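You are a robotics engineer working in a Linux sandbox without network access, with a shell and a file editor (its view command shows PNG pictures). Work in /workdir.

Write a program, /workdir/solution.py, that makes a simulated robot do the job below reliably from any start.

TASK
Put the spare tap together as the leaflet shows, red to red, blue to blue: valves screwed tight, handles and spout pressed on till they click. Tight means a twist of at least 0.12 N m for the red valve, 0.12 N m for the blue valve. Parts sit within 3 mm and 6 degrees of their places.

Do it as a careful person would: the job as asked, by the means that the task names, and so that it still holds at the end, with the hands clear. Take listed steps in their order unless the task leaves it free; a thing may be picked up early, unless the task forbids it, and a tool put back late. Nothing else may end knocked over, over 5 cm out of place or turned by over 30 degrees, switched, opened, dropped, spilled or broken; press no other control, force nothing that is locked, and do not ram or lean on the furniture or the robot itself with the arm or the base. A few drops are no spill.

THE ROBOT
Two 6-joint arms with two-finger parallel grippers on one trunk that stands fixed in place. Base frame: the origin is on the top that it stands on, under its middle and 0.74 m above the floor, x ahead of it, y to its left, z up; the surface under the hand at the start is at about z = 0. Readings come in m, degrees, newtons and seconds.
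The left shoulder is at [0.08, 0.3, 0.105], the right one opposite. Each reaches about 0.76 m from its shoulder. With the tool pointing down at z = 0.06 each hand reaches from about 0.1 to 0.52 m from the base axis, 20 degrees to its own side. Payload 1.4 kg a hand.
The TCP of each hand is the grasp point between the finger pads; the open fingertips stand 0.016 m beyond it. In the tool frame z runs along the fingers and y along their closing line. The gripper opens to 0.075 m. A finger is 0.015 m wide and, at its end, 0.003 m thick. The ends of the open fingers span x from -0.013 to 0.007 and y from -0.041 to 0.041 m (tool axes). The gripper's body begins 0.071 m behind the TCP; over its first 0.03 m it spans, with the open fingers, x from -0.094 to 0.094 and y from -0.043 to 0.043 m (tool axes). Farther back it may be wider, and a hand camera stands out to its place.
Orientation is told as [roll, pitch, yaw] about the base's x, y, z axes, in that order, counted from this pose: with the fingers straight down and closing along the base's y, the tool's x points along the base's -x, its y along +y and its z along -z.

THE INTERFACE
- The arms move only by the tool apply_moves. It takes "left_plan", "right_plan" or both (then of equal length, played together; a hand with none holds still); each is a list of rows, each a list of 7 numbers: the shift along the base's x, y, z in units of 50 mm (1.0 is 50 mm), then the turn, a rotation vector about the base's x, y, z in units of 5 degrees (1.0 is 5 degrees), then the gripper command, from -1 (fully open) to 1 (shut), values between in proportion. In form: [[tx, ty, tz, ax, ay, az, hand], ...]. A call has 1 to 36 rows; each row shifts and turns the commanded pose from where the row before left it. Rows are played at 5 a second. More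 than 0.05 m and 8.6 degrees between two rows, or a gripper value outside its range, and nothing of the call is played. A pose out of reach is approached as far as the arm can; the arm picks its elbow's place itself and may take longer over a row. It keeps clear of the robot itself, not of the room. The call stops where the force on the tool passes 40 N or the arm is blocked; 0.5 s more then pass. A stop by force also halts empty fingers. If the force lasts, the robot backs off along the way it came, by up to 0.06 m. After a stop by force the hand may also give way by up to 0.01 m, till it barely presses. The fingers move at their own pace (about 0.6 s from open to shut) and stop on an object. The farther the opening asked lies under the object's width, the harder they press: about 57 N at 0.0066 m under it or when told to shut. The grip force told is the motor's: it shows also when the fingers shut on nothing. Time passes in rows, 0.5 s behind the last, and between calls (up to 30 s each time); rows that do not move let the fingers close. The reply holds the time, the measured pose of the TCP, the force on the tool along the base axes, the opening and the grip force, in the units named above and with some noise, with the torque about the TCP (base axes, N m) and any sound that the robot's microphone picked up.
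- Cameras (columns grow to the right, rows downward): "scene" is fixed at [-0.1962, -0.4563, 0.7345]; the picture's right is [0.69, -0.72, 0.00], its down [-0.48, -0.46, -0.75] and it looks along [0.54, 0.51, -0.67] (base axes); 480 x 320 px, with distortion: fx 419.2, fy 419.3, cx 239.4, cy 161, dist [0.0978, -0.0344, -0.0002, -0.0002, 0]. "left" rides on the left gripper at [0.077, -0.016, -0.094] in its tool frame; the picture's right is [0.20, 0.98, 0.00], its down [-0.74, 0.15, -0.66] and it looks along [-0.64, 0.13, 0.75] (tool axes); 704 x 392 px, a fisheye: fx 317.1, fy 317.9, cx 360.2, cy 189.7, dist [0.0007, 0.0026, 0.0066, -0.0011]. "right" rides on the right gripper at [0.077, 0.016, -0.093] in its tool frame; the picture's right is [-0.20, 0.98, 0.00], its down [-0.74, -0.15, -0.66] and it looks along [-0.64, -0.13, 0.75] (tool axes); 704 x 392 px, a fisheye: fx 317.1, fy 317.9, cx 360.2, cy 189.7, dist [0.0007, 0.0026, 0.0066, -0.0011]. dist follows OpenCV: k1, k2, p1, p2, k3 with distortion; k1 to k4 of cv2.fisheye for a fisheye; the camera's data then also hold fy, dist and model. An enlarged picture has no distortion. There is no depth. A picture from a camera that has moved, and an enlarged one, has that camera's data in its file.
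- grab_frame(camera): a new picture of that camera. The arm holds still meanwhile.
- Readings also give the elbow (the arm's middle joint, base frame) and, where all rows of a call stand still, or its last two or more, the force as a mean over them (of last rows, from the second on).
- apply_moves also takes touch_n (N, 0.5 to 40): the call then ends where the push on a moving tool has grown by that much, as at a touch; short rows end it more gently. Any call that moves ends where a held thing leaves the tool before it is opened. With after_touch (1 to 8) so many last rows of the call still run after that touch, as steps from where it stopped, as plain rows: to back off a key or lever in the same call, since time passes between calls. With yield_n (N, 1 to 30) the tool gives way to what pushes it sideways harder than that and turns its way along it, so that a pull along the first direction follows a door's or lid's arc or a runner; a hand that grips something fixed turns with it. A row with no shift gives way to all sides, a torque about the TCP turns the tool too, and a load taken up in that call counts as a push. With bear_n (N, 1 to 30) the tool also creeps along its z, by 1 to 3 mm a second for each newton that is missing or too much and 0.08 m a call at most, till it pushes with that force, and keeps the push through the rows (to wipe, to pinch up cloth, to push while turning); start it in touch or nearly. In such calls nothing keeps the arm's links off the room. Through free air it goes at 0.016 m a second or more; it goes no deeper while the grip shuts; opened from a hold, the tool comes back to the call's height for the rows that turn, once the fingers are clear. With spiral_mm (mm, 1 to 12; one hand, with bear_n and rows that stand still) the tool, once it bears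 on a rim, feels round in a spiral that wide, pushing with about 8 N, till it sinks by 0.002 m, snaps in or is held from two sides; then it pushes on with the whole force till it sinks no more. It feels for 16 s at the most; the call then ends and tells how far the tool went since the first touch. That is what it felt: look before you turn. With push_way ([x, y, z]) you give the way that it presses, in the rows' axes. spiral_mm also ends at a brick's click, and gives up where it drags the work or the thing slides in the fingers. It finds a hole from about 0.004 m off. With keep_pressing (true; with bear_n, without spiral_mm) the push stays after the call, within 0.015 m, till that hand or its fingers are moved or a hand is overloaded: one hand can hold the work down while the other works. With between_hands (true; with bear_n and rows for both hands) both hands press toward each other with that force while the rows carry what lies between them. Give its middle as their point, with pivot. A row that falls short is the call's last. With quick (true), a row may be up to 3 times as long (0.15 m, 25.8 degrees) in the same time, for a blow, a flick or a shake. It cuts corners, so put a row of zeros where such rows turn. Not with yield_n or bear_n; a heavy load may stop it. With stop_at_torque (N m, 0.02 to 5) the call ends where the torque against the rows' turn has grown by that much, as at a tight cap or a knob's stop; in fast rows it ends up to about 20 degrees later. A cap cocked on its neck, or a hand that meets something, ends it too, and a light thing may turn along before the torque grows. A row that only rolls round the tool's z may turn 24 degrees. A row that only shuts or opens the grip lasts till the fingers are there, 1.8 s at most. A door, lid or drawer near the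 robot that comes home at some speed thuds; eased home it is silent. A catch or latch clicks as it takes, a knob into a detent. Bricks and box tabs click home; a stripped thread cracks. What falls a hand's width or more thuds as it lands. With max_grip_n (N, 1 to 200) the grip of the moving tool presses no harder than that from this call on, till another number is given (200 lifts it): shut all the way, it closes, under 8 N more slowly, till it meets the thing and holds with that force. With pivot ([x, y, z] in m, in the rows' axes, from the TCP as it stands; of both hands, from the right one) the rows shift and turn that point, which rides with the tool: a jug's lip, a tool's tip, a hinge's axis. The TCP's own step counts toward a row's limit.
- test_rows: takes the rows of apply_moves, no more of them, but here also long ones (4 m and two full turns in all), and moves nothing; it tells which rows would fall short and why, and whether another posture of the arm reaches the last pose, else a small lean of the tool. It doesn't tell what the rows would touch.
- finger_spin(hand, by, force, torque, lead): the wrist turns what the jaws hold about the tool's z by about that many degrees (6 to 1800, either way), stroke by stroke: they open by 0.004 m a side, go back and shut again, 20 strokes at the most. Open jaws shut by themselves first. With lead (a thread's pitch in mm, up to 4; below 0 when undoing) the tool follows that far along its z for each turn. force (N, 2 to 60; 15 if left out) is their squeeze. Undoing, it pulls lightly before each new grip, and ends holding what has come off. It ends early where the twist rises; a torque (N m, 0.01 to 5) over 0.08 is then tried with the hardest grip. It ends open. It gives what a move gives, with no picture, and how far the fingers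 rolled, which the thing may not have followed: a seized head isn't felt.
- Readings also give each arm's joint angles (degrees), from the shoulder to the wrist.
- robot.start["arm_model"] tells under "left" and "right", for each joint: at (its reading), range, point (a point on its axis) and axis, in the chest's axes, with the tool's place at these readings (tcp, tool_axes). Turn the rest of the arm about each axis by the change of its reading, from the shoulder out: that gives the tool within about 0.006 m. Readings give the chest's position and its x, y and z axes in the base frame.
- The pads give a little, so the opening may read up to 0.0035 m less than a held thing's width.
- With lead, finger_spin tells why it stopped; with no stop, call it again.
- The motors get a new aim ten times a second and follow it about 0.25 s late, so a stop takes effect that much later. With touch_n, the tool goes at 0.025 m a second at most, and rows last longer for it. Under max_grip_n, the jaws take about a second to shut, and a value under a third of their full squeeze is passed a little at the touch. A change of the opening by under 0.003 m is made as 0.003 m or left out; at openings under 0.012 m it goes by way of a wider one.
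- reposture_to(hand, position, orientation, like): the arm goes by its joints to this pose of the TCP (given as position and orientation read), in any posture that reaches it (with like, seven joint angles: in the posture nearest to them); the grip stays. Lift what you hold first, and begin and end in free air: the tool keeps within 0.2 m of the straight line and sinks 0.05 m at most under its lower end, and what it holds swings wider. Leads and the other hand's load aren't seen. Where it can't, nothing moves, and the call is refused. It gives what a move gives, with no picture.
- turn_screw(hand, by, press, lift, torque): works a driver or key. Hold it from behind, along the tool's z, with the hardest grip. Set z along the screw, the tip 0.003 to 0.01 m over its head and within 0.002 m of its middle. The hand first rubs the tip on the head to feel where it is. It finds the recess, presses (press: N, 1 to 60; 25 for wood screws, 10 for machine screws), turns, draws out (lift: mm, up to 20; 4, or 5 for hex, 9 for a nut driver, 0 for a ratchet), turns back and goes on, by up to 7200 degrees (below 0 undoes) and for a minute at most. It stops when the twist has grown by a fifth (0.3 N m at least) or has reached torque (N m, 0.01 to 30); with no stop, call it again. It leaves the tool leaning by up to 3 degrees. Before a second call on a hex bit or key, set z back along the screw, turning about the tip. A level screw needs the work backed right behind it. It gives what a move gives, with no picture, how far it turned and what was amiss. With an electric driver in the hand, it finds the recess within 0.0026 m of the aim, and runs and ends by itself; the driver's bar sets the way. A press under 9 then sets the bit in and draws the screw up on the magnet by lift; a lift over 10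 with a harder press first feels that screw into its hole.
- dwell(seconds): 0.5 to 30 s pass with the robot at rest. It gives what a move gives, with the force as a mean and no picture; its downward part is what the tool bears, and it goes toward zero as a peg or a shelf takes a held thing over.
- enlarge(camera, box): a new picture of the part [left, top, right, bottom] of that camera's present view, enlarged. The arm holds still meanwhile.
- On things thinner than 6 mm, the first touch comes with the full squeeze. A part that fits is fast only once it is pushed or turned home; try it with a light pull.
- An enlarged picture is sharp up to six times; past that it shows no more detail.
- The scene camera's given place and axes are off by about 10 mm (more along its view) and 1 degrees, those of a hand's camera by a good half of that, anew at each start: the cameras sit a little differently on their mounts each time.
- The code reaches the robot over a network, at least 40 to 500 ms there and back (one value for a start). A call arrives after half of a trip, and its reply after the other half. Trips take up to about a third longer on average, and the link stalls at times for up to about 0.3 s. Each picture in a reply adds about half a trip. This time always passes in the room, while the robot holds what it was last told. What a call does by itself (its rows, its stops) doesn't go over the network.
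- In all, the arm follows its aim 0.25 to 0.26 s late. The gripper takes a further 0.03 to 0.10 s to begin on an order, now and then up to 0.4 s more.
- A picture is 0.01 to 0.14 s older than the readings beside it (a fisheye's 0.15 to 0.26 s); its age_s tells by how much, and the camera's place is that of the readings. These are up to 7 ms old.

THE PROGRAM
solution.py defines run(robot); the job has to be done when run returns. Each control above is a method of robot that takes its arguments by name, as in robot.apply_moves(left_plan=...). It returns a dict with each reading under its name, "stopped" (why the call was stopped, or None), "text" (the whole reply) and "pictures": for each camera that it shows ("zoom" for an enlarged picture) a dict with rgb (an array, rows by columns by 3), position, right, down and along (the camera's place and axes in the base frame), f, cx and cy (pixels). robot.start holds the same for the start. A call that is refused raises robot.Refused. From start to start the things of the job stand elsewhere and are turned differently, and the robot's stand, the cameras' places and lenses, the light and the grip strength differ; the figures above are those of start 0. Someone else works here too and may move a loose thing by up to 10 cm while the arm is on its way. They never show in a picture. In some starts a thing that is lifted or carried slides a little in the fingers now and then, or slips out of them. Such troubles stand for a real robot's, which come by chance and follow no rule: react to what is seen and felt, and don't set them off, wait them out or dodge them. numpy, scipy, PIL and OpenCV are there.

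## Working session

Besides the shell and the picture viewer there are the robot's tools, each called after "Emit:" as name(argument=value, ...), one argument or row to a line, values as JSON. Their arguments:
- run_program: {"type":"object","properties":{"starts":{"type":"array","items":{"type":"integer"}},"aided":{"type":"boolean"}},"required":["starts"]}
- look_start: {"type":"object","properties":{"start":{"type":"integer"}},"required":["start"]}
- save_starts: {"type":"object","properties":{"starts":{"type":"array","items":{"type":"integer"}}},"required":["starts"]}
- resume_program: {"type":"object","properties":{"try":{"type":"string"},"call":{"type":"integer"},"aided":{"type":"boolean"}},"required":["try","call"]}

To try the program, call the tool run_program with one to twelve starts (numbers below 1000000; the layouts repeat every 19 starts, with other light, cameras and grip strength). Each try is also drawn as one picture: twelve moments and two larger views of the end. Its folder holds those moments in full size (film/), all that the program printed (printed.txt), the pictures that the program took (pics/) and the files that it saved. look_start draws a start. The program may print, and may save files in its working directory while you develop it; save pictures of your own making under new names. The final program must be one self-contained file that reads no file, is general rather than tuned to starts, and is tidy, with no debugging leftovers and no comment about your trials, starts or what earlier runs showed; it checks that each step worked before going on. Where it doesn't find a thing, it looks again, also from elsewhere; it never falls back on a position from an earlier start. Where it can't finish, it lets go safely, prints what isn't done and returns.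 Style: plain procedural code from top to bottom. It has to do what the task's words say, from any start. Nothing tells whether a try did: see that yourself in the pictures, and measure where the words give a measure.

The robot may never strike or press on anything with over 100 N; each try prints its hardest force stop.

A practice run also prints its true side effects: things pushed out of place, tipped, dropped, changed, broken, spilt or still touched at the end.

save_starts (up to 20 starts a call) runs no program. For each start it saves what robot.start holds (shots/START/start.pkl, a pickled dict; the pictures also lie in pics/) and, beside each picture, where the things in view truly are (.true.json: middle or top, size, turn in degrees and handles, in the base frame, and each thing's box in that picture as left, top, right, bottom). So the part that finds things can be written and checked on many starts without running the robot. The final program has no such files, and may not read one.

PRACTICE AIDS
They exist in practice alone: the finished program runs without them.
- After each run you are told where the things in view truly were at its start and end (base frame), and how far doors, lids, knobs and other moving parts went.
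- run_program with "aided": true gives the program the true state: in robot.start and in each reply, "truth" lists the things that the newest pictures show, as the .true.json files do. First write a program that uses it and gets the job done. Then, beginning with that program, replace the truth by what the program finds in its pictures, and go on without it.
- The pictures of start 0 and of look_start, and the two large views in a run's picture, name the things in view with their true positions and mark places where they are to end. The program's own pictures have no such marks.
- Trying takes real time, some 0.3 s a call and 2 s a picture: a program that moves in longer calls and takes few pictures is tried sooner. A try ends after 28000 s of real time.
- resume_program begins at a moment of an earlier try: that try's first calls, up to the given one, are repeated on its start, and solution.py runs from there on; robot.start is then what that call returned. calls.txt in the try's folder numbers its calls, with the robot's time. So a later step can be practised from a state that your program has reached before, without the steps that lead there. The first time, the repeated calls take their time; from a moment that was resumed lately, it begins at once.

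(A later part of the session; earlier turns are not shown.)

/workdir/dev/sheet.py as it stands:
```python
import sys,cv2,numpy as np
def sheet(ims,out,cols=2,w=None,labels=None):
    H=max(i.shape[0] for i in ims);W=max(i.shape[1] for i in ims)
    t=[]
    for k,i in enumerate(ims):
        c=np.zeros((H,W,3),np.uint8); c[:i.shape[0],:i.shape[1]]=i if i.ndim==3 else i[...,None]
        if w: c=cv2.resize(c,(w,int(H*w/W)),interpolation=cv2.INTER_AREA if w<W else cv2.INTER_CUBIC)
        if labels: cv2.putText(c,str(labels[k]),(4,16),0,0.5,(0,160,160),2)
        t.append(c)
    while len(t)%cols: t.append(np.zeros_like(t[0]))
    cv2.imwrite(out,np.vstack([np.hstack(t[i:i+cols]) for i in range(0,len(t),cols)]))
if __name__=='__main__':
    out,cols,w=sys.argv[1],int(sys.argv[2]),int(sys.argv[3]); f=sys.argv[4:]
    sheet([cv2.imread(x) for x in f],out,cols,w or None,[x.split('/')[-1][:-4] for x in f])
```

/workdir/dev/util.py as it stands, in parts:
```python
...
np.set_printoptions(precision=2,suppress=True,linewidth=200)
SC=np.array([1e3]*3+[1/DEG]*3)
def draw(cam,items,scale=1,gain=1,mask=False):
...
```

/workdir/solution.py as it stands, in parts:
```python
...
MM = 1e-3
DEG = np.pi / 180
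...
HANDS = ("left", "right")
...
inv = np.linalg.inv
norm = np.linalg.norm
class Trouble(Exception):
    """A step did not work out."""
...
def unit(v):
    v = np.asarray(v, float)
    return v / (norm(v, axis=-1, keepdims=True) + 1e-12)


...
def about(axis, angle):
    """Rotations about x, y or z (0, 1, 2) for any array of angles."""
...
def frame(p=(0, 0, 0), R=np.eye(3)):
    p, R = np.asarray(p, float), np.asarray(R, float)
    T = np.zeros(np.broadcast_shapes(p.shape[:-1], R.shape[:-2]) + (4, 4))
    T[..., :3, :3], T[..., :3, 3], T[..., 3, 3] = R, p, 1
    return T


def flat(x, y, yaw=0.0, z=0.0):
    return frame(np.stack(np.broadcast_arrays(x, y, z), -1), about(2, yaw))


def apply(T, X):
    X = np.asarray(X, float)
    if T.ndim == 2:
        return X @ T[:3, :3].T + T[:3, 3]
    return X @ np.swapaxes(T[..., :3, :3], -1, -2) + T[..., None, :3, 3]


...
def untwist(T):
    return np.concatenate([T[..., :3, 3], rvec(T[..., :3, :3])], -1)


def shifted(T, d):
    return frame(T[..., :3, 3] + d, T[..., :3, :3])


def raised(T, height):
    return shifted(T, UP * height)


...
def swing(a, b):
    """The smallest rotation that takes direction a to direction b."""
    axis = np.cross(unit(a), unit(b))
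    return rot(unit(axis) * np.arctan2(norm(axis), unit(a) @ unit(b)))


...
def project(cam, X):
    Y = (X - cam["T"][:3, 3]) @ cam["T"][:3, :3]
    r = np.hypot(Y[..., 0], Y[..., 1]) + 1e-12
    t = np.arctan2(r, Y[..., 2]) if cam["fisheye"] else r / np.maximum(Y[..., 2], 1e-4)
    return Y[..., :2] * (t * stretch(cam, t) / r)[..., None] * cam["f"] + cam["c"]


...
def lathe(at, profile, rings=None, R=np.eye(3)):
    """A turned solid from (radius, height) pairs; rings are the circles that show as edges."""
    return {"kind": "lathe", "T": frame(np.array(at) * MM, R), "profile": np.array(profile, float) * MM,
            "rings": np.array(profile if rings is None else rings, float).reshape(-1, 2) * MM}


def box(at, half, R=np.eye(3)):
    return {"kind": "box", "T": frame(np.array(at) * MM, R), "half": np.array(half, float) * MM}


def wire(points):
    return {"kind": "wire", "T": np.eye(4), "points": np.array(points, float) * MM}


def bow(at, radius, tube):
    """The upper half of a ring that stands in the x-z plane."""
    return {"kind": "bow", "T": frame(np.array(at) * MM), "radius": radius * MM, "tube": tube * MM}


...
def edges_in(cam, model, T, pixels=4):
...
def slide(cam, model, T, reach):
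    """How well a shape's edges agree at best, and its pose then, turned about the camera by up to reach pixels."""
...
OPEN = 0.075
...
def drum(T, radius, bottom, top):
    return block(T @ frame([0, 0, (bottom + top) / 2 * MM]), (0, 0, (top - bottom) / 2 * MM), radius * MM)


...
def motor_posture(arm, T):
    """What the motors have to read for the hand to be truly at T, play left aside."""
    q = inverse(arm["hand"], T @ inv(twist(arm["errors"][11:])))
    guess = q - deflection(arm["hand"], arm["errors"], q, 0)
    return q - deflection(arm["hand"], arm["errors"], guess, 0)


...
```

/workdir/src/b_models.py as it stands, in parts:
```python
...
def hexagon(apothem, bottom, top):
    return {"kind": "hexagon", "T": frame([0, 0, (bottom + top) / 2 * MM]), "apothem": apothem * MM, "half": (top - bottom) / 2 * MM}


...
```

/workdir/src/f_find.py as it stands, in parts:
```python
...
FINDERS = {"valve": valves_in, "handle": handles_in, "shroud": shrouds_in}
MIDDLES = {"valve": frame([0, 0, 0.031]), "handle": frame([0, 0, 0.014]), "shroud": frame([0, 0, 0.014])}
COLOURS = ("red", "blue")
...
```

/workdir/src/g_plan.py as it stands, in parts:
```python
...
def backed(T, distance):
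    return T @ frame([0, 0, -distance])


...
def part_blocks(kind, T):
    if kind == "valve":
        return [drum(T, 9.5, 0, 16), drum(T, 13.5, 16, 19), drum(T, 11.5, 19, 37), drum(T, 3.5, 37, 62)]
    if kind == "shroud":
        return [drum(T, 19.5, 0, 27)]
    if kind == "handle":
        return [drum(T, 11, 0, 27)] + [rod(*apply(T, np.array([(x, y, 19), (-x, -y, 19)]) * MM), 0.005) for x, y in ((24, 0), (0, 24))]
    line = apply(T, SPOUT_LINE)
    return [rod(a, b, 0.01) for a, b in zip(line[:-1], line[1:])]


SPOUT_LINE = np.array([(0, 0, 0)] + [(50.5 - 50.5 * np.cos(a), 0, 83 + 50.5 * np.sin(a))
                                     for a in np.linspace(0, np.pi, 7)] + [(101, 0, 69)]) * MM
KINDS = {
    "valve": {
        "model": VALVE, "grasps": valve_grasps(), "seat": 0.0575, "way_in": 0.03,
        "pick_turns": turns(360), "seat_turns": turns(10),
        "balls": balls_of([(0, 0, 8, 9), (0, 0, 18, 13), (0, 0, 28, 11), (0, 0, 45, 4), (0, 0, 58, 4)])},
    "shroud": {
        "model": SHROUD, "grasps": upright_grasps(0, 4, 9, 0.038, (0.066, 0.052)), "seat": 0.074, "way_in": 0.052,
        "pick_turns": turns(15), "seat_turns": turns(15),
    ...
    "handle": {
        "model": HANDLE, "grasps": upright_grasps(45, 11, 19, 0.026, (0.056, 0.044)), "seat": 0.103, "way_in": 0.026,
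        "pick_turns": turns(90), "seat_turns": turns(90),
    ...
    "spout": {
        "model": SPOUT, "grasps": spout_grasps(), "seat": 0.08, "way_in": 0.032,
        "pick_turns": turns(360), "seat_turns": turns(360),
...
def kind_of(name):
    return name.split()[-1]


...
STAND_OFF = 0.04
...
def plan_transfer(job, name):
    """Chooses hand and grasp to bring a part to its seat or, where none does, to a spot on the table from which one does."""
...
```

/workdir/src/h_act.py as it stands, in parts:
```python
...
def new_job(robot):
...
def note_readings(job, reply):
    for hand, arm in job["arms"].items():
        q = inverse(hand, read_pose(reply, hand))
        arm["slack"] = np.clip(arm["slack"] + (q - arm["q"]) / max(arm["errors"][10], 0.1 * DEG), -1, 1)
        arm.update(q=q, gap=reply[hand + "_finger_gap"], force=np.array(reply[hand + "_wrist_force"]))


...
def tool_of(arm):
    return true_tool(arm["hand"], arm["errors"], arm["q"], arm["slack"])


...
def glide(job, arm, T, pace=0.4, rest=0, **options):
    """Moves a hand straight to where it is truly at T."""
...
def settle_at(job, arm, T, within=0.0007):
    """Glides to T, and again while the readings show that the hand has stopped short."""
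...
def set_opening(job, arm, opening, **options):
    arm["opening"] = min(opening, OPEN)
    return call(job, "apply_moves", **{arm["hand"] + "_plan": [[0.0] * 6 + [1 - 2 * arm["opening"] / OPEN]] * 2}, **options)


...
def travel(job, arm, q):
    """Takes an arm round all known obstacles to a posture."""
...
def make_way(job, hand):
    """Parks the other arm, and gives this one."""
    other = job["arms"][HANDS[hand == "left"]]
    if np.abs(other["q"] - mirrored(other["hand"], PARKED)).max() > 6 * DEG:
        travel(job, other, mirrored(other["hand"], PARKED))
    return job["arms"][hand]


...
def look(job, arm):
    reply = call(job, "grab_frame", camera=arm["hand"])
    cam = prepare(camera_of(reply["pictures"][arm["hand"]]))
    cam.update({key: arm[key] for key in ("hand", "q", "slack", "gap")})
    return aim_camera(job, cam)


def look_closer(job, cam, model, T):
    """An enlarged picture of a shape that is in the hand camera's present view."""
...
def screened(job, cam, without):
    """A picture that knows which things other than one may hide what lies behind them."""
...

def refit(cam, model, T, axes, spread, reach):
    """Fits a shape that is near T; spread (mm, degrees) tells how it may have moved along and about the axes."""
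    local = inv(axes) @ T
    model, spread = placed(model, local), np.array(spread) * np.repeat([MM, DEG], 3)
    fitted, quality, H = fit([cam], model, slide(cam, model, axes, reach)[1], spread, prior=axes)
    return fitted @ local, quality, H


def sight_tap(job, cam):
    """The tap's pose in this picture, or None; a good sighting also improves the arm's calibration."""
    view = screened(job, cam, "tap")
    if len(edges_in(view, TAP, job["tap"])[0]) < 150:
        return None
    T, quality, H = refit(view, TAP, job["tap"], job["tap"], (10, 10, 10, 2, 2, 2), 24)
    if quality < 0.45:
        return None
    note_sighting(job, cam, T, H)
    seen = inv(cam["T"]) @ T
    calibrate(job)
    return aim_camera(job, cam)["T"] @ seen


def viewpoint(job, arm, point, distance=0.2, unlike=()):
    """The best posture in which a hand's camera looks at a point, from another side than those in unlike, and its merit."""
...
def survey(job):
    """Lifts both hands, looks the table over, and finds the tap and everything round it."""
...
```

View /workdir/v/s.png

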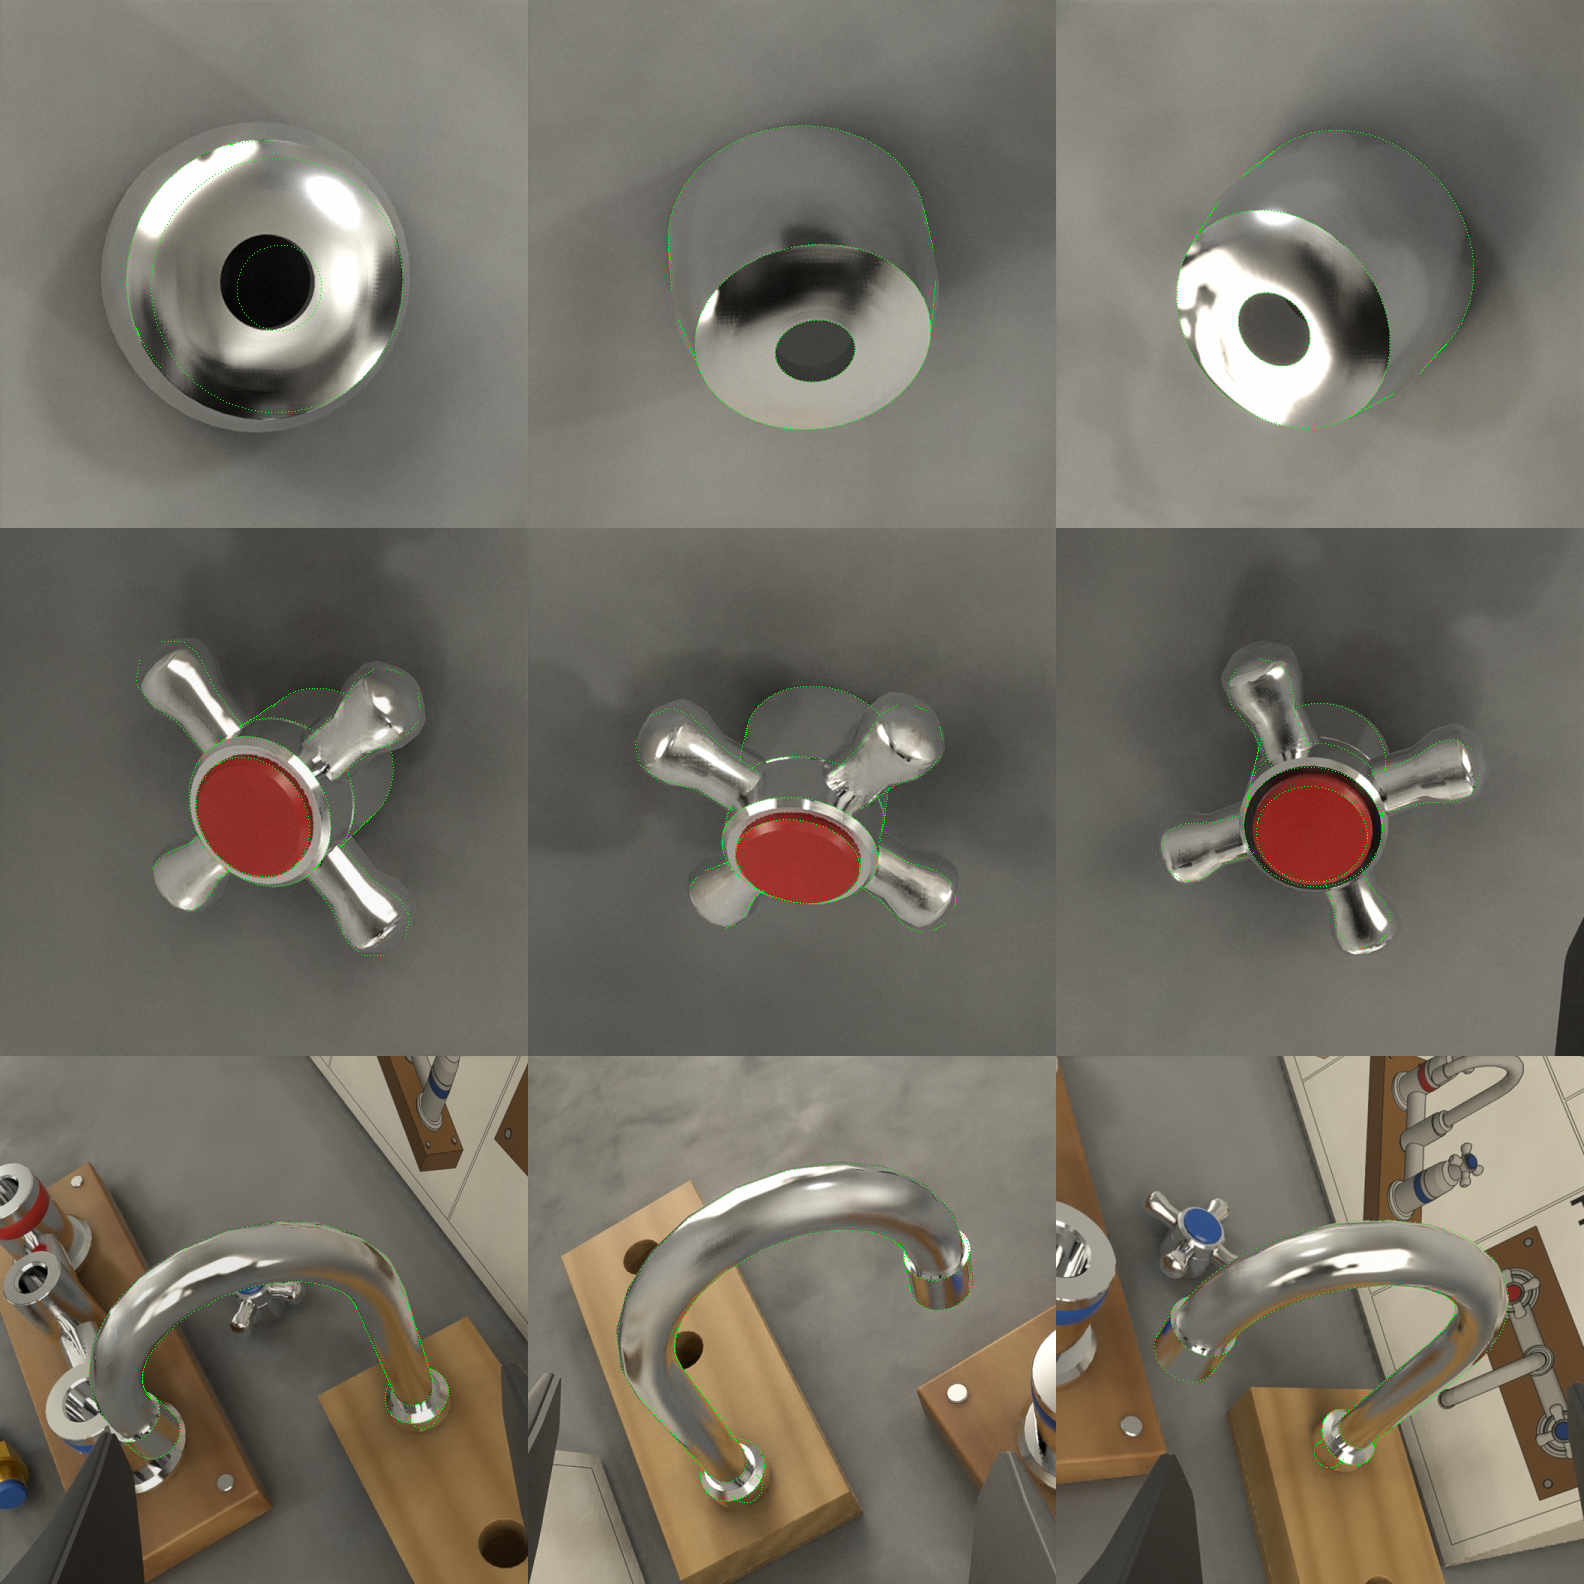

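```bash
cd /workdir && cp src/b_parts.py dev/old_parts.py && cat > src/b_parts.py <<'E'
TAP_BOARD = np.array([45, 135, 21.5]) * MM
TAP = ([box((0, 0, 10.75), (45, 135, 10.75)),
        lathe((0, 0, 0), [(16, 30), (16, 80)], [(16, 80), (7.55, 80)]),
        lathe((0, 0, 45.1), [(9.8, -78), (9.8, 78)], [], about(0, 90 * DEG))]
       + [lathe((x, y, 21.5), [(4.4, 0), (4.4, 1.8)], [(4.4, 1.8)]) for x in (-32, 32) for y in (-122.2, 122.2)]
       + [lathe((0, y, 0), [(27, 21.5), (27, 24.7), (23.9, 29.3), (20, 29.31), (20, 74)],
                [(27, 24.7), (23.9, 29.3), (20, 74), (10.1, 74), (20.2, 59.7), (20.2, 68.5)]) for y in (-78, 78)])
VALVE = [lathe((0, 0, 0), [(7.7, 0), (9.25, 1.5), (9.25, 5.1)], [(7.7, 0), (9.25, 1.5)]),
         lathe((0, 0, 0), [(9.5, 5.1), (9.5, 16.1)], [(9.5, 5.1)]),
         lathe((0, 0, 0), [(13.45, 16.1), (13.45, 19.2)]),
         hexagon(11, 19.2, 35.2),
         lathe((0, 0, 0), [(9, 35.2), (9, 37.3)]),
         lathe((0, 0, 0), [(3.8, 37.3), (3.8, 62)], [(3.8, 62)])]
SHROUD = [lathe((0, 0, 0), [(19.5, 0), (19.2, 11.5), (18, 19), (16.2, 24.6), (5.4, 26.6)], [(19.5, 0), (16.2, 24.6), (5.4, 26.6)])]
HANDLE = ([lathe((0, 0, 0), [(11.8, 0), (11.8, 15.4)]),
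           lathe((0, 0, 0), [(11.5, 15.4), (11.5, 23.5)], [(11.5, 23.5)]),
           lathe((0, 0, 0), [(9.2, 23.5), (9.2, 25.5)], [(9.2, 25.5)])]
          + [lathe((0, 0, 18.2), [(3.5, 10), (3.7, 18), (5.1, 23.4), (4.6, 26.3), (2, 28.5)], [], about(2, turn * DEG) @ about(1, 90 * DEG))
             for turn in (0, 90, 180, 270)])
SPOUT = [lathe((0, 0, 0), [(7, -23), (7, 0)], [(7, -23)]),
         lathe((0, 0, 0), [(14.1, 0), (14.1, 6), (11.5, 8.5)], [(14.1, 0), (14.1, 6)]),
         lathe((0, 0, 0), [(8.85, 8.5), (8.85, 82.8)], []),
         bow((50, 0, 82.8), 50, 8.85),
         lathe((100, 0, 0), [(10.35, 67), (10.35, 83.8)])]
HOLDER = [box((0, 0, 13.5), (100, 40, 13.5))] + [lathe((x, 0, 26.9), [(9, 0), (9, 0.1)], [(9, 0.1)]) for x in (5, 70)]
FILTER_BLOCK = [box((0, 0, 12.5), (75, 35, 12.5))]
LEAFLET = [wire([(0, -209, 4), (0, 209, 4), (150, 209, 263), (150, -209, 263), (0, -209, 4)])]


E
cat > src/i_steps.py <<'E'


# ---------------------------------------------------------------- measuring a part

def measure(job, cam, name, T, axes, spread, reach):
    """The pose of a part that is near T, from a picture and an enlargement of it, and the share of its edges found."""
    kind = kind_of(name)
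    model, view = KINDS[kind]["model"], screened(job, cam, name)
    sight = unit(axes[:3, 3] - cam["T"][:3, 3])
    tries = [refit(view, model, T @ flat(0, 0, turn * DEG), axes, spread, reach, sight * depth * MM)
             for turn in KINDS[kind]["rolls"] for depth in (0, -4, 4)]
    fitted, quality, _ = max(tries, key=lambda found: found[1])
    show(view, model, fitted, quality, T, axes)
    if quality > 0.3:
        zoom = screened(job, look_closer(job, cam, model, fitted), name)
        closer, _, _ = refit(zoom, model, fitted, fitted @ inv(T) @ axes, np.array(spread) * 0.6, 4)
        show(zoom, model, closer, _, fitted, axes)
        fitted = closer
    if kind in ("valve", "shroud"):
        fitted = frame(fitted[:3, 3], swing(T[:3, 2], fitted[:3, 2]) @ T[:3, :3])
    return fitted, quality


def measure_loose(job, cam, name, slack=1.0):
    T, kind = job["parts"][name], kind_of(name)
    spread = np.array((3, 4, 4, 8, 4, 12) if kind == "valve" else (4, 4, 3, 1, 1, 8), float)
    T, quality = measure(job, cam, name, T, T @ MIDDLES[kind], spread * slack, 24)
    if quality < KINDS[kind]["sure"]:
        raise Trouble(f"the {name} isn't where it was")
    job["parts"][name] = T


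def measure_held(job, arm, cam):
    name, T = arm["load"], cam["tool"] @ arm["held"]
    y, z = cam["tool"][:3, 1], T[:3, 2]
    x = unit(np.cross(y, z)) if abs(y @ z) < 0.7 else T[:3, 0]
    axes = frame(cam["tool"][:3, 3], np.c_[x, np.cross(z, x), z])
    T, quality = measure(job, cam, name, T, axes, (3, 1.5, 3, 2, 8, 12), 16)
    if quality < KINDS[kind_of(name)]["sure"]:
        raise Trouble(f"the {name} isn't in the hand as it should be")
    arm["held"] = inv(cam["tool"]) @ T


# ---------------------------------------------------------------- taking a part

def look_at(job, name):
    """Looks at a part from close by, and at what stands round it."""
    kind = kind_of(name)
    point, distance = (job["parts"][name] @ MIDDLES[kind])[:3, 3], 0.28 if kind == "spout" else 0.2
    views = {hand: viewpoint(job, job["arms"][hand], point, distance) for hand in HANDS}
    hand = max(HANDS, key=lambda hand: views[hand][1])
    arm = make_way(job, hand)
    arm["opening"] = OPEN
    travel(job, arm, viewpoint(job, arm, point, distance)[0])
    cam = look(job, arm)
    sight_tap(job, cam)
    measure_loose(job, cam, name, 2.0)


def take(job, name, plan):
    arm = make_way(job, plan["hand"])
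    grasp = inv(job["parts"][name]) @ plan["start"] @ plan["tool"]
    set_opening(job, arm, plan["opening"])
    travel(job, arm, motor_posture(arm, backed(job["parts"][name] @ grasp, STAND_OFF)))
    for distance in (0.018, 0.0):
        measure_loose(job, look(job, arm), name)
        settle_at(job, arm, backed(job["parts"][name] @ grasp, distance))
    set_opening(job, arm, 0.0, max_grip_n=60)
    print("gap", arm["gap"], plan["width"], arm["force"])
    if abs(arm["gap"] - plan["width"]) > 0.006:
        raise Trouble(f"the fingers missed the {name}")
    arm.update(load=name, held=inv(plan["tool"]))
    glide(job, arm, raised(tool_of(arm), 0.035), 0.3, 1)
    measure_held(job, arm, look(job, arm))
    return arm


# ---------------------------------------------------------------- seating a part

def line_up(job, arm, place, height):
    """Brings the held part to a height over its place, judged in pictures that show both."""
    offset = inv(job["tap"]) @ place
    for _ in range(4):
        cam = look(job, arm)
        tap = sight_tap(job, cam)
        if tap is None:
            raise Trouble("the tap can't be made out")
        measure_held(job, arm, cam)
        goal = tap @ offset @ frame([0, 0, height])
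        miss = untwist(inv(goal) @ tool_of(arm) @ arm["held"])
        print("miss", miss * SC)
        if norm(miss[:2]) < 0.0007 and abs(miss[2]) < 0.002 and norm(miss[3:5]) < 1.5 * DEG:
            break
        settle_at(job, arm, goal @ inv(arm["held"]))
    return tap @ offset
E
python3 - <<'E'
s=open('/workdir/src/h_act.py').read()
s=s.replace('''def refit(cam, model, T, axes, spread, reach):''','''def refit(cam, model, T, axes, spread, reach, first=(0, 0, 0)):''')
s=s.replace('slide(cam, model, axes, reach)[1], spread, prior=axes)','slide(cam, model, shifted(axes, first), reach)[1], spread, prior=axes)')
s=s.replace('''    if quality < 0.45:
        return None
    note_sighting''','''    show(view, TAP, T, quality, job["tap"], job["tap"])
    if quality < 0.45:
        return None
    note_sighting''')
open('/workdir/src/h_act.py','w').write(s)
s=open('/workdir/src/g_plan.py').read()
s=s.replace('"model": VALVE,','"model": VALVE, "rolls": (0, 20, 40), "sure": 0.3,').replace('"model": SHROUD,','"model": SHROUD, "rolls": (0,), "sure": 0.3,').replace('"model": HANDLE,','"model": HANDLE, "rolls": (0,), "sure": 0.3,').replace('"model": SPOUT,','"model": SPOUT, "rolls": (0,), "sure": 0.3,')
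s=s.replace('"seat": 0.0575','"seat": 0.0579')
s=s.replace("(50.5 - 50.5 * np.cos(a), 0, 83 + 50.5 * np.sin(a))","(50 - 50 * np.cos(a), 0, 83 + 50 * np.sin(a))").replace("[(101, 0, 69)]","[(100, 0, 74)]").replace("0.0505","0.05")
s=s.replace("drum(T, 11, 0, 27)","drum(T, 11.8, 0, 27)")
open('/workdir/src/g_plan.py','w').write(s)
s=open('/workdir/src/f_find.py').read()
s=s.replace('"shroud": frame([0, 0, 0.014])}','"shroud": frame([0, 0, 0.014]),\n           "spout": frame([0.04, 0, 0.07])}')
open('/workdir/src/f_find.py','w').write(s)
E
cat > dev/hooks.py <<'E'
# ---- development hooks
import pickle,time,os
np.set_printoptions(precision=2,suppress=True,linewidth=200)
SC=np.array([1e3]*3+[1/DEG]*3); DEV={'n':0,'k':0,'cams':[],'t':0,'states':{}}
_call=call
def call(job,control,**a):
    DEV['job']=job
    r=_call(job,control,**a); DEV['n']+=1; DEV['t']=r.get('time',DEV['t']); DEV['last']=r
    if r.get('truth'): DEV['truth']=r['truth']
    if control not in('grab_frame','enlarge') and (r.get('stopped') or control!='apply_moves' or any(not k.endswith('_plan') and k!='max_grip_n' for k in a) or 'short' in r['text']):
        txt=' '.join(l for l in r['text'].split('\n') if not l.startswith(('left_','right_','chest','time')))
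        h=a.get('hand') or ('left' if 'left_plan' in a else 'right')
        print('   #%d %s %s -> %s | F %s | %s'%(DEV['n'],control,{k:(np.round(v,3).tolist() if not isinstance(v,str) else v) for k,v in a.items() if not k.endswith('_plan')},r.get('stopped'),r.get(h+'_wrist_force'),txt[:600]))
    return r
def model_name(m):
    return next((n for n in('TAP','VALVE','SHROUD','HANDLE','SPOUT','HOLDER') if globals()[n] is m),'other').lower()
def show(cam,model,T,quality,T0,axes):
    im=cam['rgb'][:,:,::-1].copy(); n=model_name(model)
    im=np.clip(im*(110/max(np.median(im),40))**.6,0,255).astype(np.uint8)
    X,D=edges_in(cam,model,T,4)
    for u in project(cam,apply(T,X)): cv2.circle(im,(int(round(u[0])),int(round(u[1]))),0,(0,255,0),-1)
    DEV['k']+=1; cv2.imwrite('d%03d_%03d_%s.jpg'%(DEV['k'],DEV['n'],n),im,[cv2.IMWRITE_JPEG_QUALITY,93])
    print('   d%03d fit %s q=%.2f n=%d moved'%(DEV['k'],n,quality if np.ndim(quality)==0 else -1,len(X)),(untwist(inv(axes)@T@inv(T0)@axes)*SC).round(1))
    DEV['cams'].append(dict(name=n,k=DEV['k'],T=T,T0=T0,axes=axes,q=quality,cam={k:cam[k] for k in('rgb','f','c','fisheye','dist','hand','q','slack','gap','T','tool','cast','screen') if k in cam}))
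def mark(job,tag,**extra):
    """saves the state so that resume_program can go on from here"""
    print('== mark',tag,'call',DEV['n'],'t',DEV['t'])
    pickle.dump(({k:v for k,v in job.items() if k!='robot'},extra,DEV['n']),open('state_%s.pkl'%tag,'wb'))
def restore(robot,blob):
    import base64,zlib
    job,extra,n=pickle.loads(zlib.decompress(base64.b64decode(blob))); job['robot']=robot; DEV['n']=n; note_readings(job,robot.start); DEV['job']=job
    return job,extra
def dev_save():
    job=DEV['job']; pickle.dump(({k:v for k,v in job.items() if k!='robot'},DEV['cams'][-150:]),open('dev.pkl','wb'))
_run=run
def run(robot):
    try: _run(robot)
    finally: dev_save()
E
cat > dev/build.sh <<'E'
#!/bin/bash
# build.sh exp.py [state.pkl]
cd /workdir; cat src/*.py $1 dev/hooks.py > solution.py
if [ -n "$2" ]; then python3 -c "
import base64,zlib,sys
print('BLOB=',repr(base64.b64encode(zlib.compress(open('$2','rb').read())).decode()))" >> solution.py; fi
python3 -c "import solution"
E
cat > dev/exp2.py <<'E'


def run(robot):
    job=new_job(robot); survey(job); mark(job,'survey')
    print({k:(T[:3,3]*1e3).round() for k,T in job['parts'].items()})
    name='red valve'
    look_at(job,name)
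    plan=plan_transfer(job,name); print({k:v for k,v in plan.items() if np.ndim(v)==0},plan['tool'])
    arm=take(job,name,plan); mark(job,'taken',plan=plan)
    if plan['to_seat']:
        travel(job,arm,motor_posture(arm,raised(plan['end'],0.03)@inv(arm['held'])))
        place=line_up(job,arm,plan['end'],0.0195); mark(job,'lined',plan=plan,place=place)
E
sed -i 's/^SC=np.array/def show(*a): pass\nSC=np.array/' dev/util.py; dev/build.sh dev/exp2.py
```

```text
(no output)
```

Emit:
run_program(
  starts=[7],
  aided=true,
)

```text
start 7: the program ran to its end; ended at 84 s after 58 calls; force stops 0; side effects: mixer valve hot is still touched; picture: runs/012_start7/film.png
truly, at the start (base frame, m): valve shroud middle [0.154, 0.21, 0.014], turned -95.0 degrees; valve shroud middle [0.222, 0.313, 0.014], turned 171.0 degrees; red valve middle [0.229, -0.169, 0.013], turned -93.0 degrees; red cross handle middle [0.564, 0.314, 0.014], turned 150.0 degrees; blue valve middle [0.209, -0.047, 0.011], turned 172.0 degrees; blue cross handle middle [0.383, -0.042, 0.014], turned 135.0 degrees; swan spout middle [0.368, -0.153, 0.089], turned -97.0 degrees; valve holder middle [0.415, -0.23, 0.014], turned -93.0 degrees; filter spout middle [0.387, 0.448, 0.085], turned -30.0 degrees; spout holder middle [0.36, 0.48, 0.013], turned -90.0 degrees; hose connector middle [0.32, 0.48, 0.036], turned -90.0 degrees; flow knob middle [0.23, 0.48, 0.011], turned -90.0 degrees; filter housing middle [0.425, 0.585, 0.051], turned -90.0 degrees; filter housing middle [0.33, 0.585, 0.051], turned -90.0 degrees; tap leaflet middle [0.583, -0.019, 0.133], turned -92.0 degrees; filter housing middle [0.235, 0.585, 0.051], turned -90.0 degrees
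truly, at the end (base frame, m): valve shroud middle [0.154, 0.21, 0.014], turned -95.0 degrees; valve shroud middle [0.222, 0.313, 0.014], turned 171.0 degrees; red valve middle [0.291, 0.057, 0.11], turned 169.0 degrees; red cross handle middle [0.564, 0.314, 0.014], turned 150.0 degrees; blue valve middle [0.209, -0.047, 0.011], turned 172.0 degrees; blue cross handle middle [0.383, -0.042, 0.014], turned 135.0 degrees; swan spout middle [0.368, -0.153, 0.089], turned -97.0 degrees; filter spout middle [0.387, 0.448, 0.085], turned -30.0 degrees; hose connector middle [0.32, 0.48, 0.036], turned -90.0 degrees; flow knob middle [0.23, 0.48, 0.011], turned -90.0 degrees; tap leaflet middle [0.583, -0.019, 0.133], turned -92.0 degrees; filter housing middle [0.235, 0.585, 0.051], turned -90.0 degrees; filter housing middle [0.33, 0.585, 0.051], turned -90.0 degrees; spout holder middle [0.36, 0.48, 0.013], turned -90.0 degrees; valve holder middle [0.415, -0.23, 0.014], turned -93.0 degrees; filter housing middle [0.425, 0.585, 0.051], turned -90.0 degrees
== mark survey call 16 t 17.1
{'spout': array([ 410., -152.,   27.]), 'blue valve': array([204., -75.,  15.]), 'red valve': array([ 220., -133.,   15.]), 'blue handle': array([371., -34.,   0.]), 'red handle': array([544., 321.,   0.]), 'red shroud': array([205., 314.,   0.]), 'blue shroud': array([139., 211.,   0.])}
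   d001 fit tap q=0.70 n=255 moved [-0.1  1.4  0.4  0.   0.3  0.1]
   d002 fit valve q=0.72 n=195 moved [ 2.3  0.4  0.2  2.8  1.8 30.7]
   d003 fit valve q=-1.00 n=620 moved [-0.7  0.3  0.7  0.3 -1.8 -0.7]
{'opening': np.float64(0.044), 'width': np.float64(0.022), 'cost': np.float64(0.025394618169227945), 'seats': np.True_, 'score': np.float64(1.462228995633641), 'hand': 'right', 'to_seat': True} [[ 0.57  0.    0.82 -0.01]
 [ 0.   -1.    0.    0.  ]
 [ 0.82  0.   -0.57  0.03]
 [ 0.    0.    0.    1.  ]]
   d004 fit valve q=0.76 n=160 moved [-2.6  0.5 -4.6 -1.4 -5.1 30. ]
   d005 fit valve q=-1.00 n=746 moved [-1.4 -0.5  1.6 -0.2  1.1 -0. ]
   d006 fit valve q=0.76 n=178 moved [ 1.6 -0.  -0.8  0.1 -1.4 29.8]
   d007 fit valve q=-1.00 n=758 moved [-1.  -0.4  0.8 -0.4  1.3  0.1]
gap 0.0257 0.022 [0.6 0.4 0. ]
   d008 fit valve q=0.77 n=131 moved [-1.1  3.  -0.6 -0.5  0.5 29.6]
   d009 fit valve q=-1.00 n=650 moved [ 1.   0.4  1.4  0.7 -0.3 -0.6]
== mark taken call 35 t 57.3
   d010 fit tap q=0.73 n=606 moved [ 3.  -1.9  2.6 -0.5  0.5 -0.2]
   d011 fit valve q=0.75 n=130 moved [-1.4  2.7 -0.2 -0.2  1.1 28.6]
   d012 fit valve q=-1.00 n=647 moved [ 0.6  0.4  0.1  0.  -1.2  0.4]
miss [-3.58  2.26  6.92  1.19  0.59  0.04]
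   d013 fit tap q=0.73 n=609 moved [ 0.9 -0.4  0.4  0.1  0.4 -0.1]
   d014 fit valve q=0.75 n=131 moved [-1.4  2.8 -1.   0.4 -0.  29.2]
   d015 fit valve q=-1.00 n=635 moved [ 0.6  0.3  0.9 -0.4 -0.1 -0.2]
miss [-0.32  0.92  0.47  0.22 -0.33  0.08]
   d016 fit tap q=0.71 n=555 moved [ 0.2  0.9  0.6  0.1  0.1 -0. ]
   d017 fit valve q=0.75 n=131 moved [-1.4  2.8 -0.1  0.3  1.2 28.8]
   d018 fit valve q=-1.00 n=649 moved [ 0.6  0.3  0.2  0.2 -1.2  0.2]
miss [ 0.4  -0.79  0.42  0.08  0.14  0.11]
   d019 fit tap q=0.72 n=552 moved [-0.3  0.2 -0.4 -0.   0.1  0.1]
   d020 fit valve q=0.75 n=131 moved [-1.5  2.8 -0.3  0.1  1.1 29.1]
   d021 fit valve q=-1.00 n=647 moved [ 0.7  0.3  0.3  0.1 -1.1 -0.1]
miss [0.56 0.77 0.64 0.33 0.1  0.05]
== mark lined call 58 t 83.6
```

```bash
cd /workdir/runs/012_start7 && python3 ../../dev/sheet.py /workdir/v/s.png 3 0 d004* d006* d008* d019* d020* d021* && cat calls.txt | tail -5
```

```text
54 80.3 s apply_moves
55 80.4 s grab_frame
56 81.3 s enlarge
57 82.6 s apply_moves
58 83.6 s apply_moves
```

View /workdir/v/s.png

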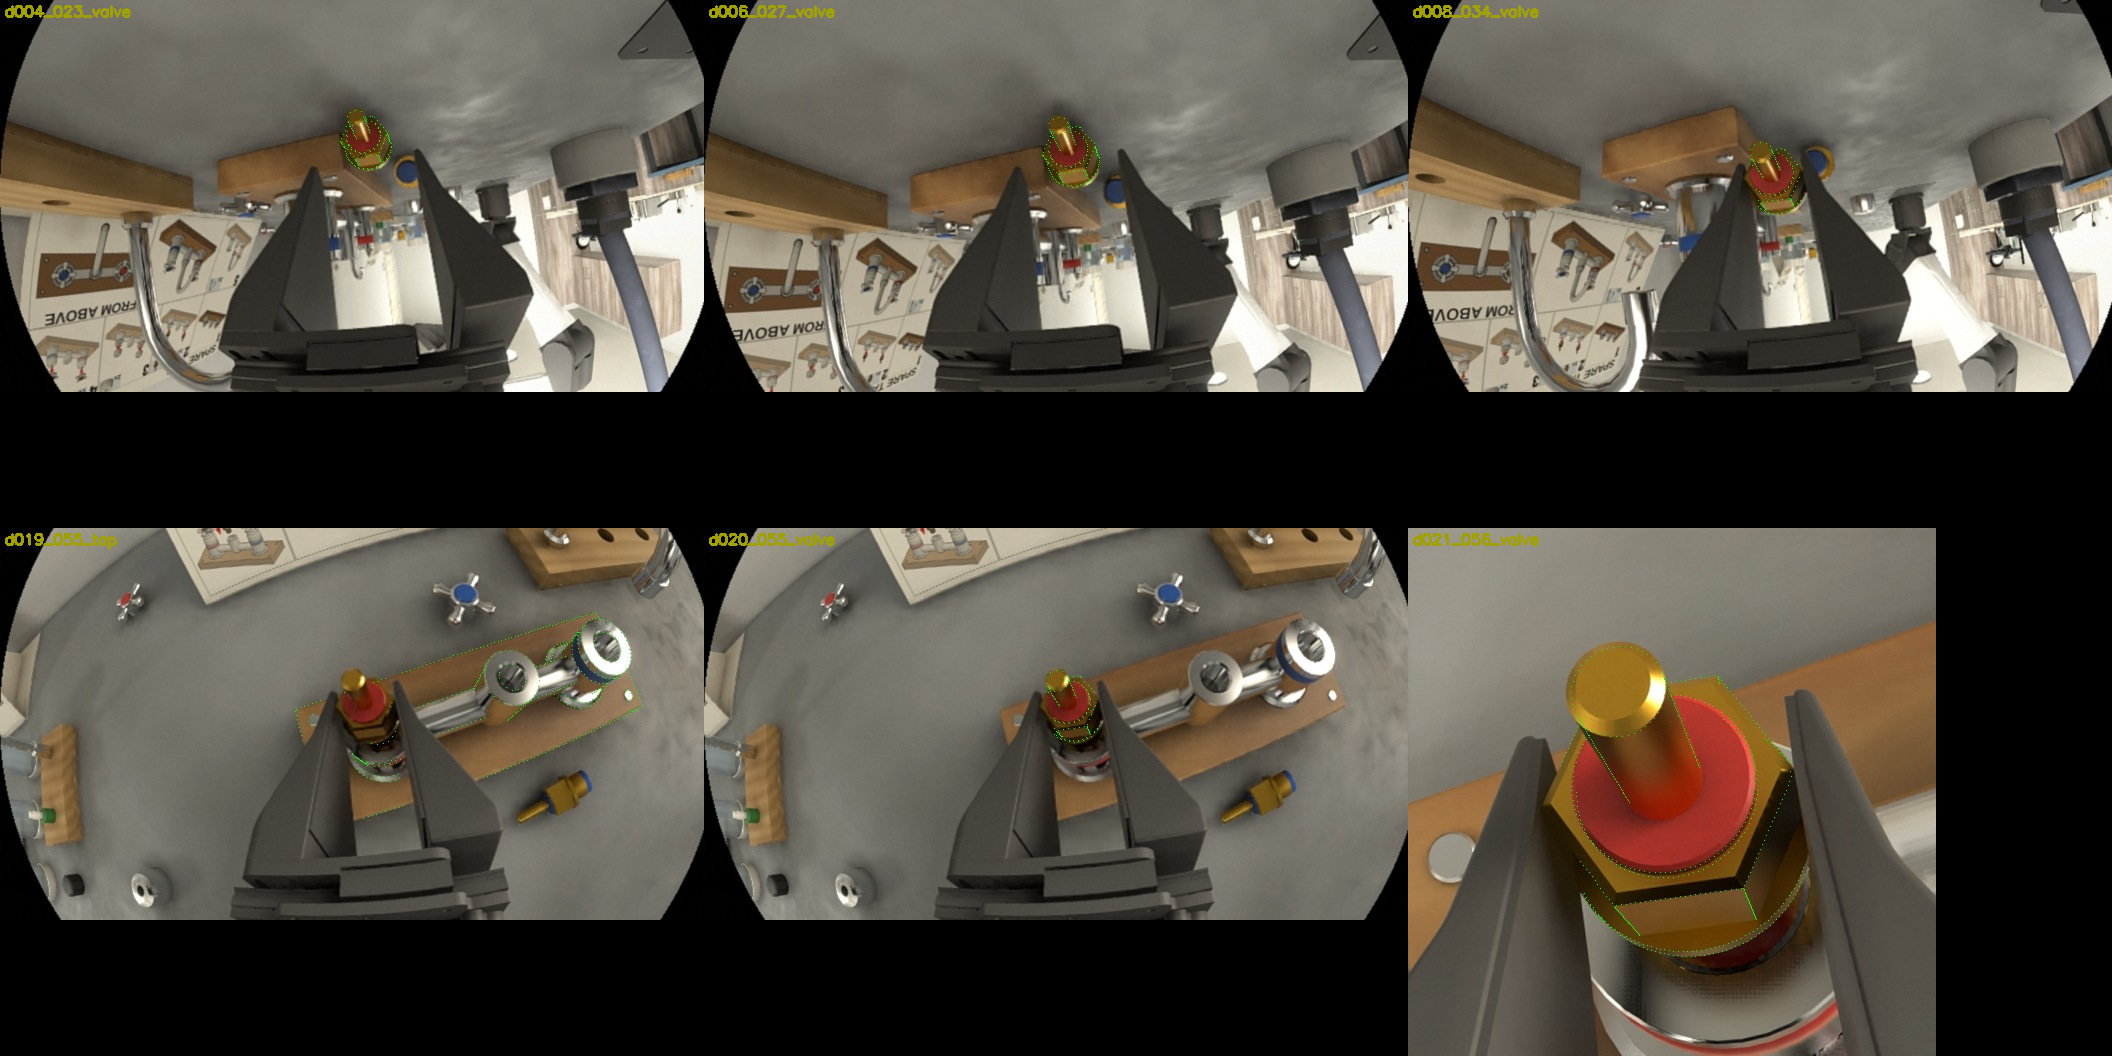

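```bash
cd /workdir && cat > dev/exp3.py <<'E'


def where(job,arm,place,tag):
    r=DEV['last']; h=arm['hand']
    print(tag,'part at',(untwist(inv(place)@tool_of(arm)@arm['held'])*SC).round(1),'F',r[h+'_wrist_force'],'M',r[h+'_torque'],'gap',arm['gap'],[l for l in r['text'].split('\n') if not l.startswith(('left_','right_','chest','time'))])
def run(robot):
    job,x=restore(robot,BLOB); place=x['place']; arm=job['arms'][x['plan']['hand']]; h=arm['hand']
    for k in range(9):
        call(job,'apply_moves',**{h+'_plan':[[0,0,-2/50,0,0,0,1],[0]*6+[1],[0]*6+[1]]}); where(job,arm,place,'down %d'%(2*k+2))
        if arm['force'][2]>8: break
    cam=look(job,arm); tap=sight_tap(job,cam); measure_held(job,arm,cam); place=tap@inv(job['tap'])@x['plan']['end']
    call(job,'dwell',seconds=.5); where(job,arm,place,'seen'); mark(job,'in',plan=x['plan'],place=place)
    call(job,'enlarge',camera='scene',box=[215,150,295,230])
    print(arm['q']/DEG)
    for k in range(4):
        piv=(place[:3,3]+[0,0,.03]-tool_of(arm)[:3,3])
        call(job,'apply_moves',**{h+'_plan':[[0,0,0,0,0,-1,1]]*3+[[0]*6+[1]]*2},pivot=[float(v) for v in piv],bear_n=4,push_way=[0,0,-1]); where(job,arm,place,'turn')
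        print(arm['q']/DEG)
    cam=look(job,arm); tap=sight_tap(job,cam); measure_held(job,arm,cam); place=tap@inv(job['tap'])@x['plan']['end']
    call(job,'dwell',seconds=.5); where(job,arm,place,'seen')
    call(job,'enlarge',camera='scene',box=[215,150,295,230])
E
dev/build.sh dev/exp3.py runs/012_start7/state_lined.pkl
```

```text
(no output)
```

Emit:
resume_program(
  try="012_start7",
  call=58,
  aided=true,
)

```text
start 7: the program ran to its end; ended at 103 s after 21 calls; force stops 0; side effects: mixer valve hot is still touched; picture: runs/013_start7/film.png
truly, at the start (base frame, m): valve shroud middle [0.154, 0.21, 0.014], turned -95.0 degrees; valve shroud middle [0.222, 0.313, 0.014], turned 171.0 degrees; red valve middle [0.229, -0.169, 0.013], turned -93.0 degrees; red cross handle middle [0.564, 0.314, 0.014], turned 150.0 degrees; blue valve middle [0.209, -0.047, 0.011], turned 172.0 degrees; blue cross handle middle [0.383, -0.042, 0.014], turned 135.0 degrees; swan spout middle [0.368, -0.153, 0.089], turned -97.0 degrees; valve holder middle [0.415, -0.23, 0.014], turned -93.0 degrees; filter spout middle [0.387, 0.448, 0.085], turned -30.0 degrees; spout holder middle [0.36, 0.48, 0.013], turned -90.0 degrees; hose connector middle [0.32, 0.48, 0.036], turned -90.0 degrees; flow knob middle [0.23, 0.48, 0.011], turned -90.0 degrees; filter housing middle [0.425, 0.585, 0.051], turned -90.0 degrees; filter housing middle [0.33, 0.585, 0.051], turned -90.0 degrees; tap leaflet middle [0.583, -0.019, 0.133], turned -92.0 degrees; filter housing middle [0.235, 0.585, 0.051], turned -90.0 degrees
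truly, at the end (base frame, m): valve shroud middle [0.154, 0.21, 0.014], turned -95.0 degrees; valve shroud middle [0.222, 0.313, 0.014], turned 171.0 degrees; red valve middle [0.29, 0.058, 0.096], turned 152.0 degrees; red cross handle middle [0.564, 0.314, 0.014], turned 150.0 degrees; blue valve middle [0.209, -0.047, 0.011], turned 172.0 degrees; blue cross handle middle [0.383, -0.042, 0.014], turned 135.0 degrees; swan spout middle [0.368, -0.153, 0.089], turned -97.0 degrees; filter spout middle [0.387, 0.448, 0.085], turned -30.0 degrees; hose connector middle [0.32, 0.48, 0.036], turned -90.0 degrees; flow knob middle [0.23, 0.48, 0.011], turned -90.0 degrees; tap leaflet middle [0.583, -0.019, 0.133], turned -92.0 degrees; filter housing middle [0.235, 0.585, 0.051], turned -90.0 degrees; filter housing middle [0.33, 0.585, 0.051], turned -90.0 degrees; spout holder middle [0.36, 0.48, 0.013], turned -90.0 degrees; valve holder middle [0.415, -0.23, 0.014], turned -93.0 degrees; filter housing middle [0.425, 0.585, 0.051], turned -90.0 degrees
 67.37  84.8  -53.75 -65.67]
   #73 apply_moves {'pivot': [0.006, -0.003, -0.008], 'bear_n': 4, 'push_way': [0, 0, -1]} -> None | F [-3.5, -1.3, 2.6] | right hand out of reach, approached as far as the arm can: row 1 (row 1: joint 4 at its end (1 is at the shoulder); short by 0.0 m and 2.0 degrees) right joints allow a turn about the tool's z of: [0.0, -50.0]
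turn part at [  0.8   0.8   3.5   0.   -2.  -16.4] F [-3.5, -1.3, 2.6] M [0.02, 0.14, 0.02] gap 0.0257 ['right hand out of reach, approached as far as the arm can: row 1 (row 1: joint 4 at its end (1 is at the shoulder); short by 0.0 m and 2.0 degrees)', "right joints allow a turn about the tool's z of: [0.0, -50.0]"]
[ 79.94  50.86  63.44  88.64 -53.19 -62.87]
   #74 apply_moves {'pivot': [0.006, -0.004, -0.007], 'bear_n': 4, 'push_way': [0, 0, -1]} -> None | F [-3.7, -0.1, 2.0] | right hand out of reach, approached as far as the arm can: row 1 (row 1: joint 4 at its end (1 is at the shoulder); short by 0.001 m and 5.0 degrees) right joints allow a turn about the tool's z of: [0.0, -50.0]
turn part at [  1.1   0.6   3.3  -0.   -2.3 -16.3] F [-3.7, -0.1, 2.0] M [0.0, 0.17, 0.02] gap 0.0257 ['right hand out of reach, approached as far as the arm can: row 1 (row 1: joint 4 at its end (1 is at the shoulder); short by 0.001 m and 5.0 degrees)', "right joints allow a turn about the tool's z of: [0.0, -50.0]"]
[ 79.99  50.74  63.9   88.34 -53.51 -62.91]
   #75 apply_moves {'pivot': [0.006, -0.004, -0.007], 'bear_n': 4, 'push_way': [0, 0, -1]} -> None | F [-5.1, 0.4, 2.9] | right hand out of reach, approached as far as the arm can: row 1 (row 1: joint 4 at its end (1 is at the shoulder); short by 0.001 m and 5.0 degrees) right joints allow a turn about the tool's z of: [0.0, -50.0]
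turn part at [  1.4   0.7   3.4   0.   -2.2 -16.3] F [-5.1, 0.4, 2.9] M [-0.05, 0.12, 0.04] gap 0.0257 ['right hand out of reach, approached as far as the arm can: row 1 (row 1: joint 4 at its end (1 is at the shoulder); short by 0.001 m and 5.0 degrees)', "right joints allow a turn about the tool's z of: [0.0, -50.0]"]
[ 79.92  50.66  63.91  88.22 -53.46 -63.05]
   d004 fit tap q=0.75 n=635 moved [ 1.1 -0.4 -1.5 -0.4  0.2  0.1]
   d005 fit valve q=0.72 n=130 moved [-1.8  2.7  0.1 -0.2 -0.2 30.1]
   d006 fit valve q=-1.00 n=633 moved [ 0.7  0.3  0.2  0.6 -1.1 -1.1]
   #78 dwell {'seconds': 0.5} -> None | F [-4.2, 1.6, 3.7] | 
seen part at [  0.2   0.3   5.3   0.2  -0.8 -16.4] F [-4.2, 1.6, 3.7] M [-0.03, 0.09, 0.03] gap 0.0257 []
```

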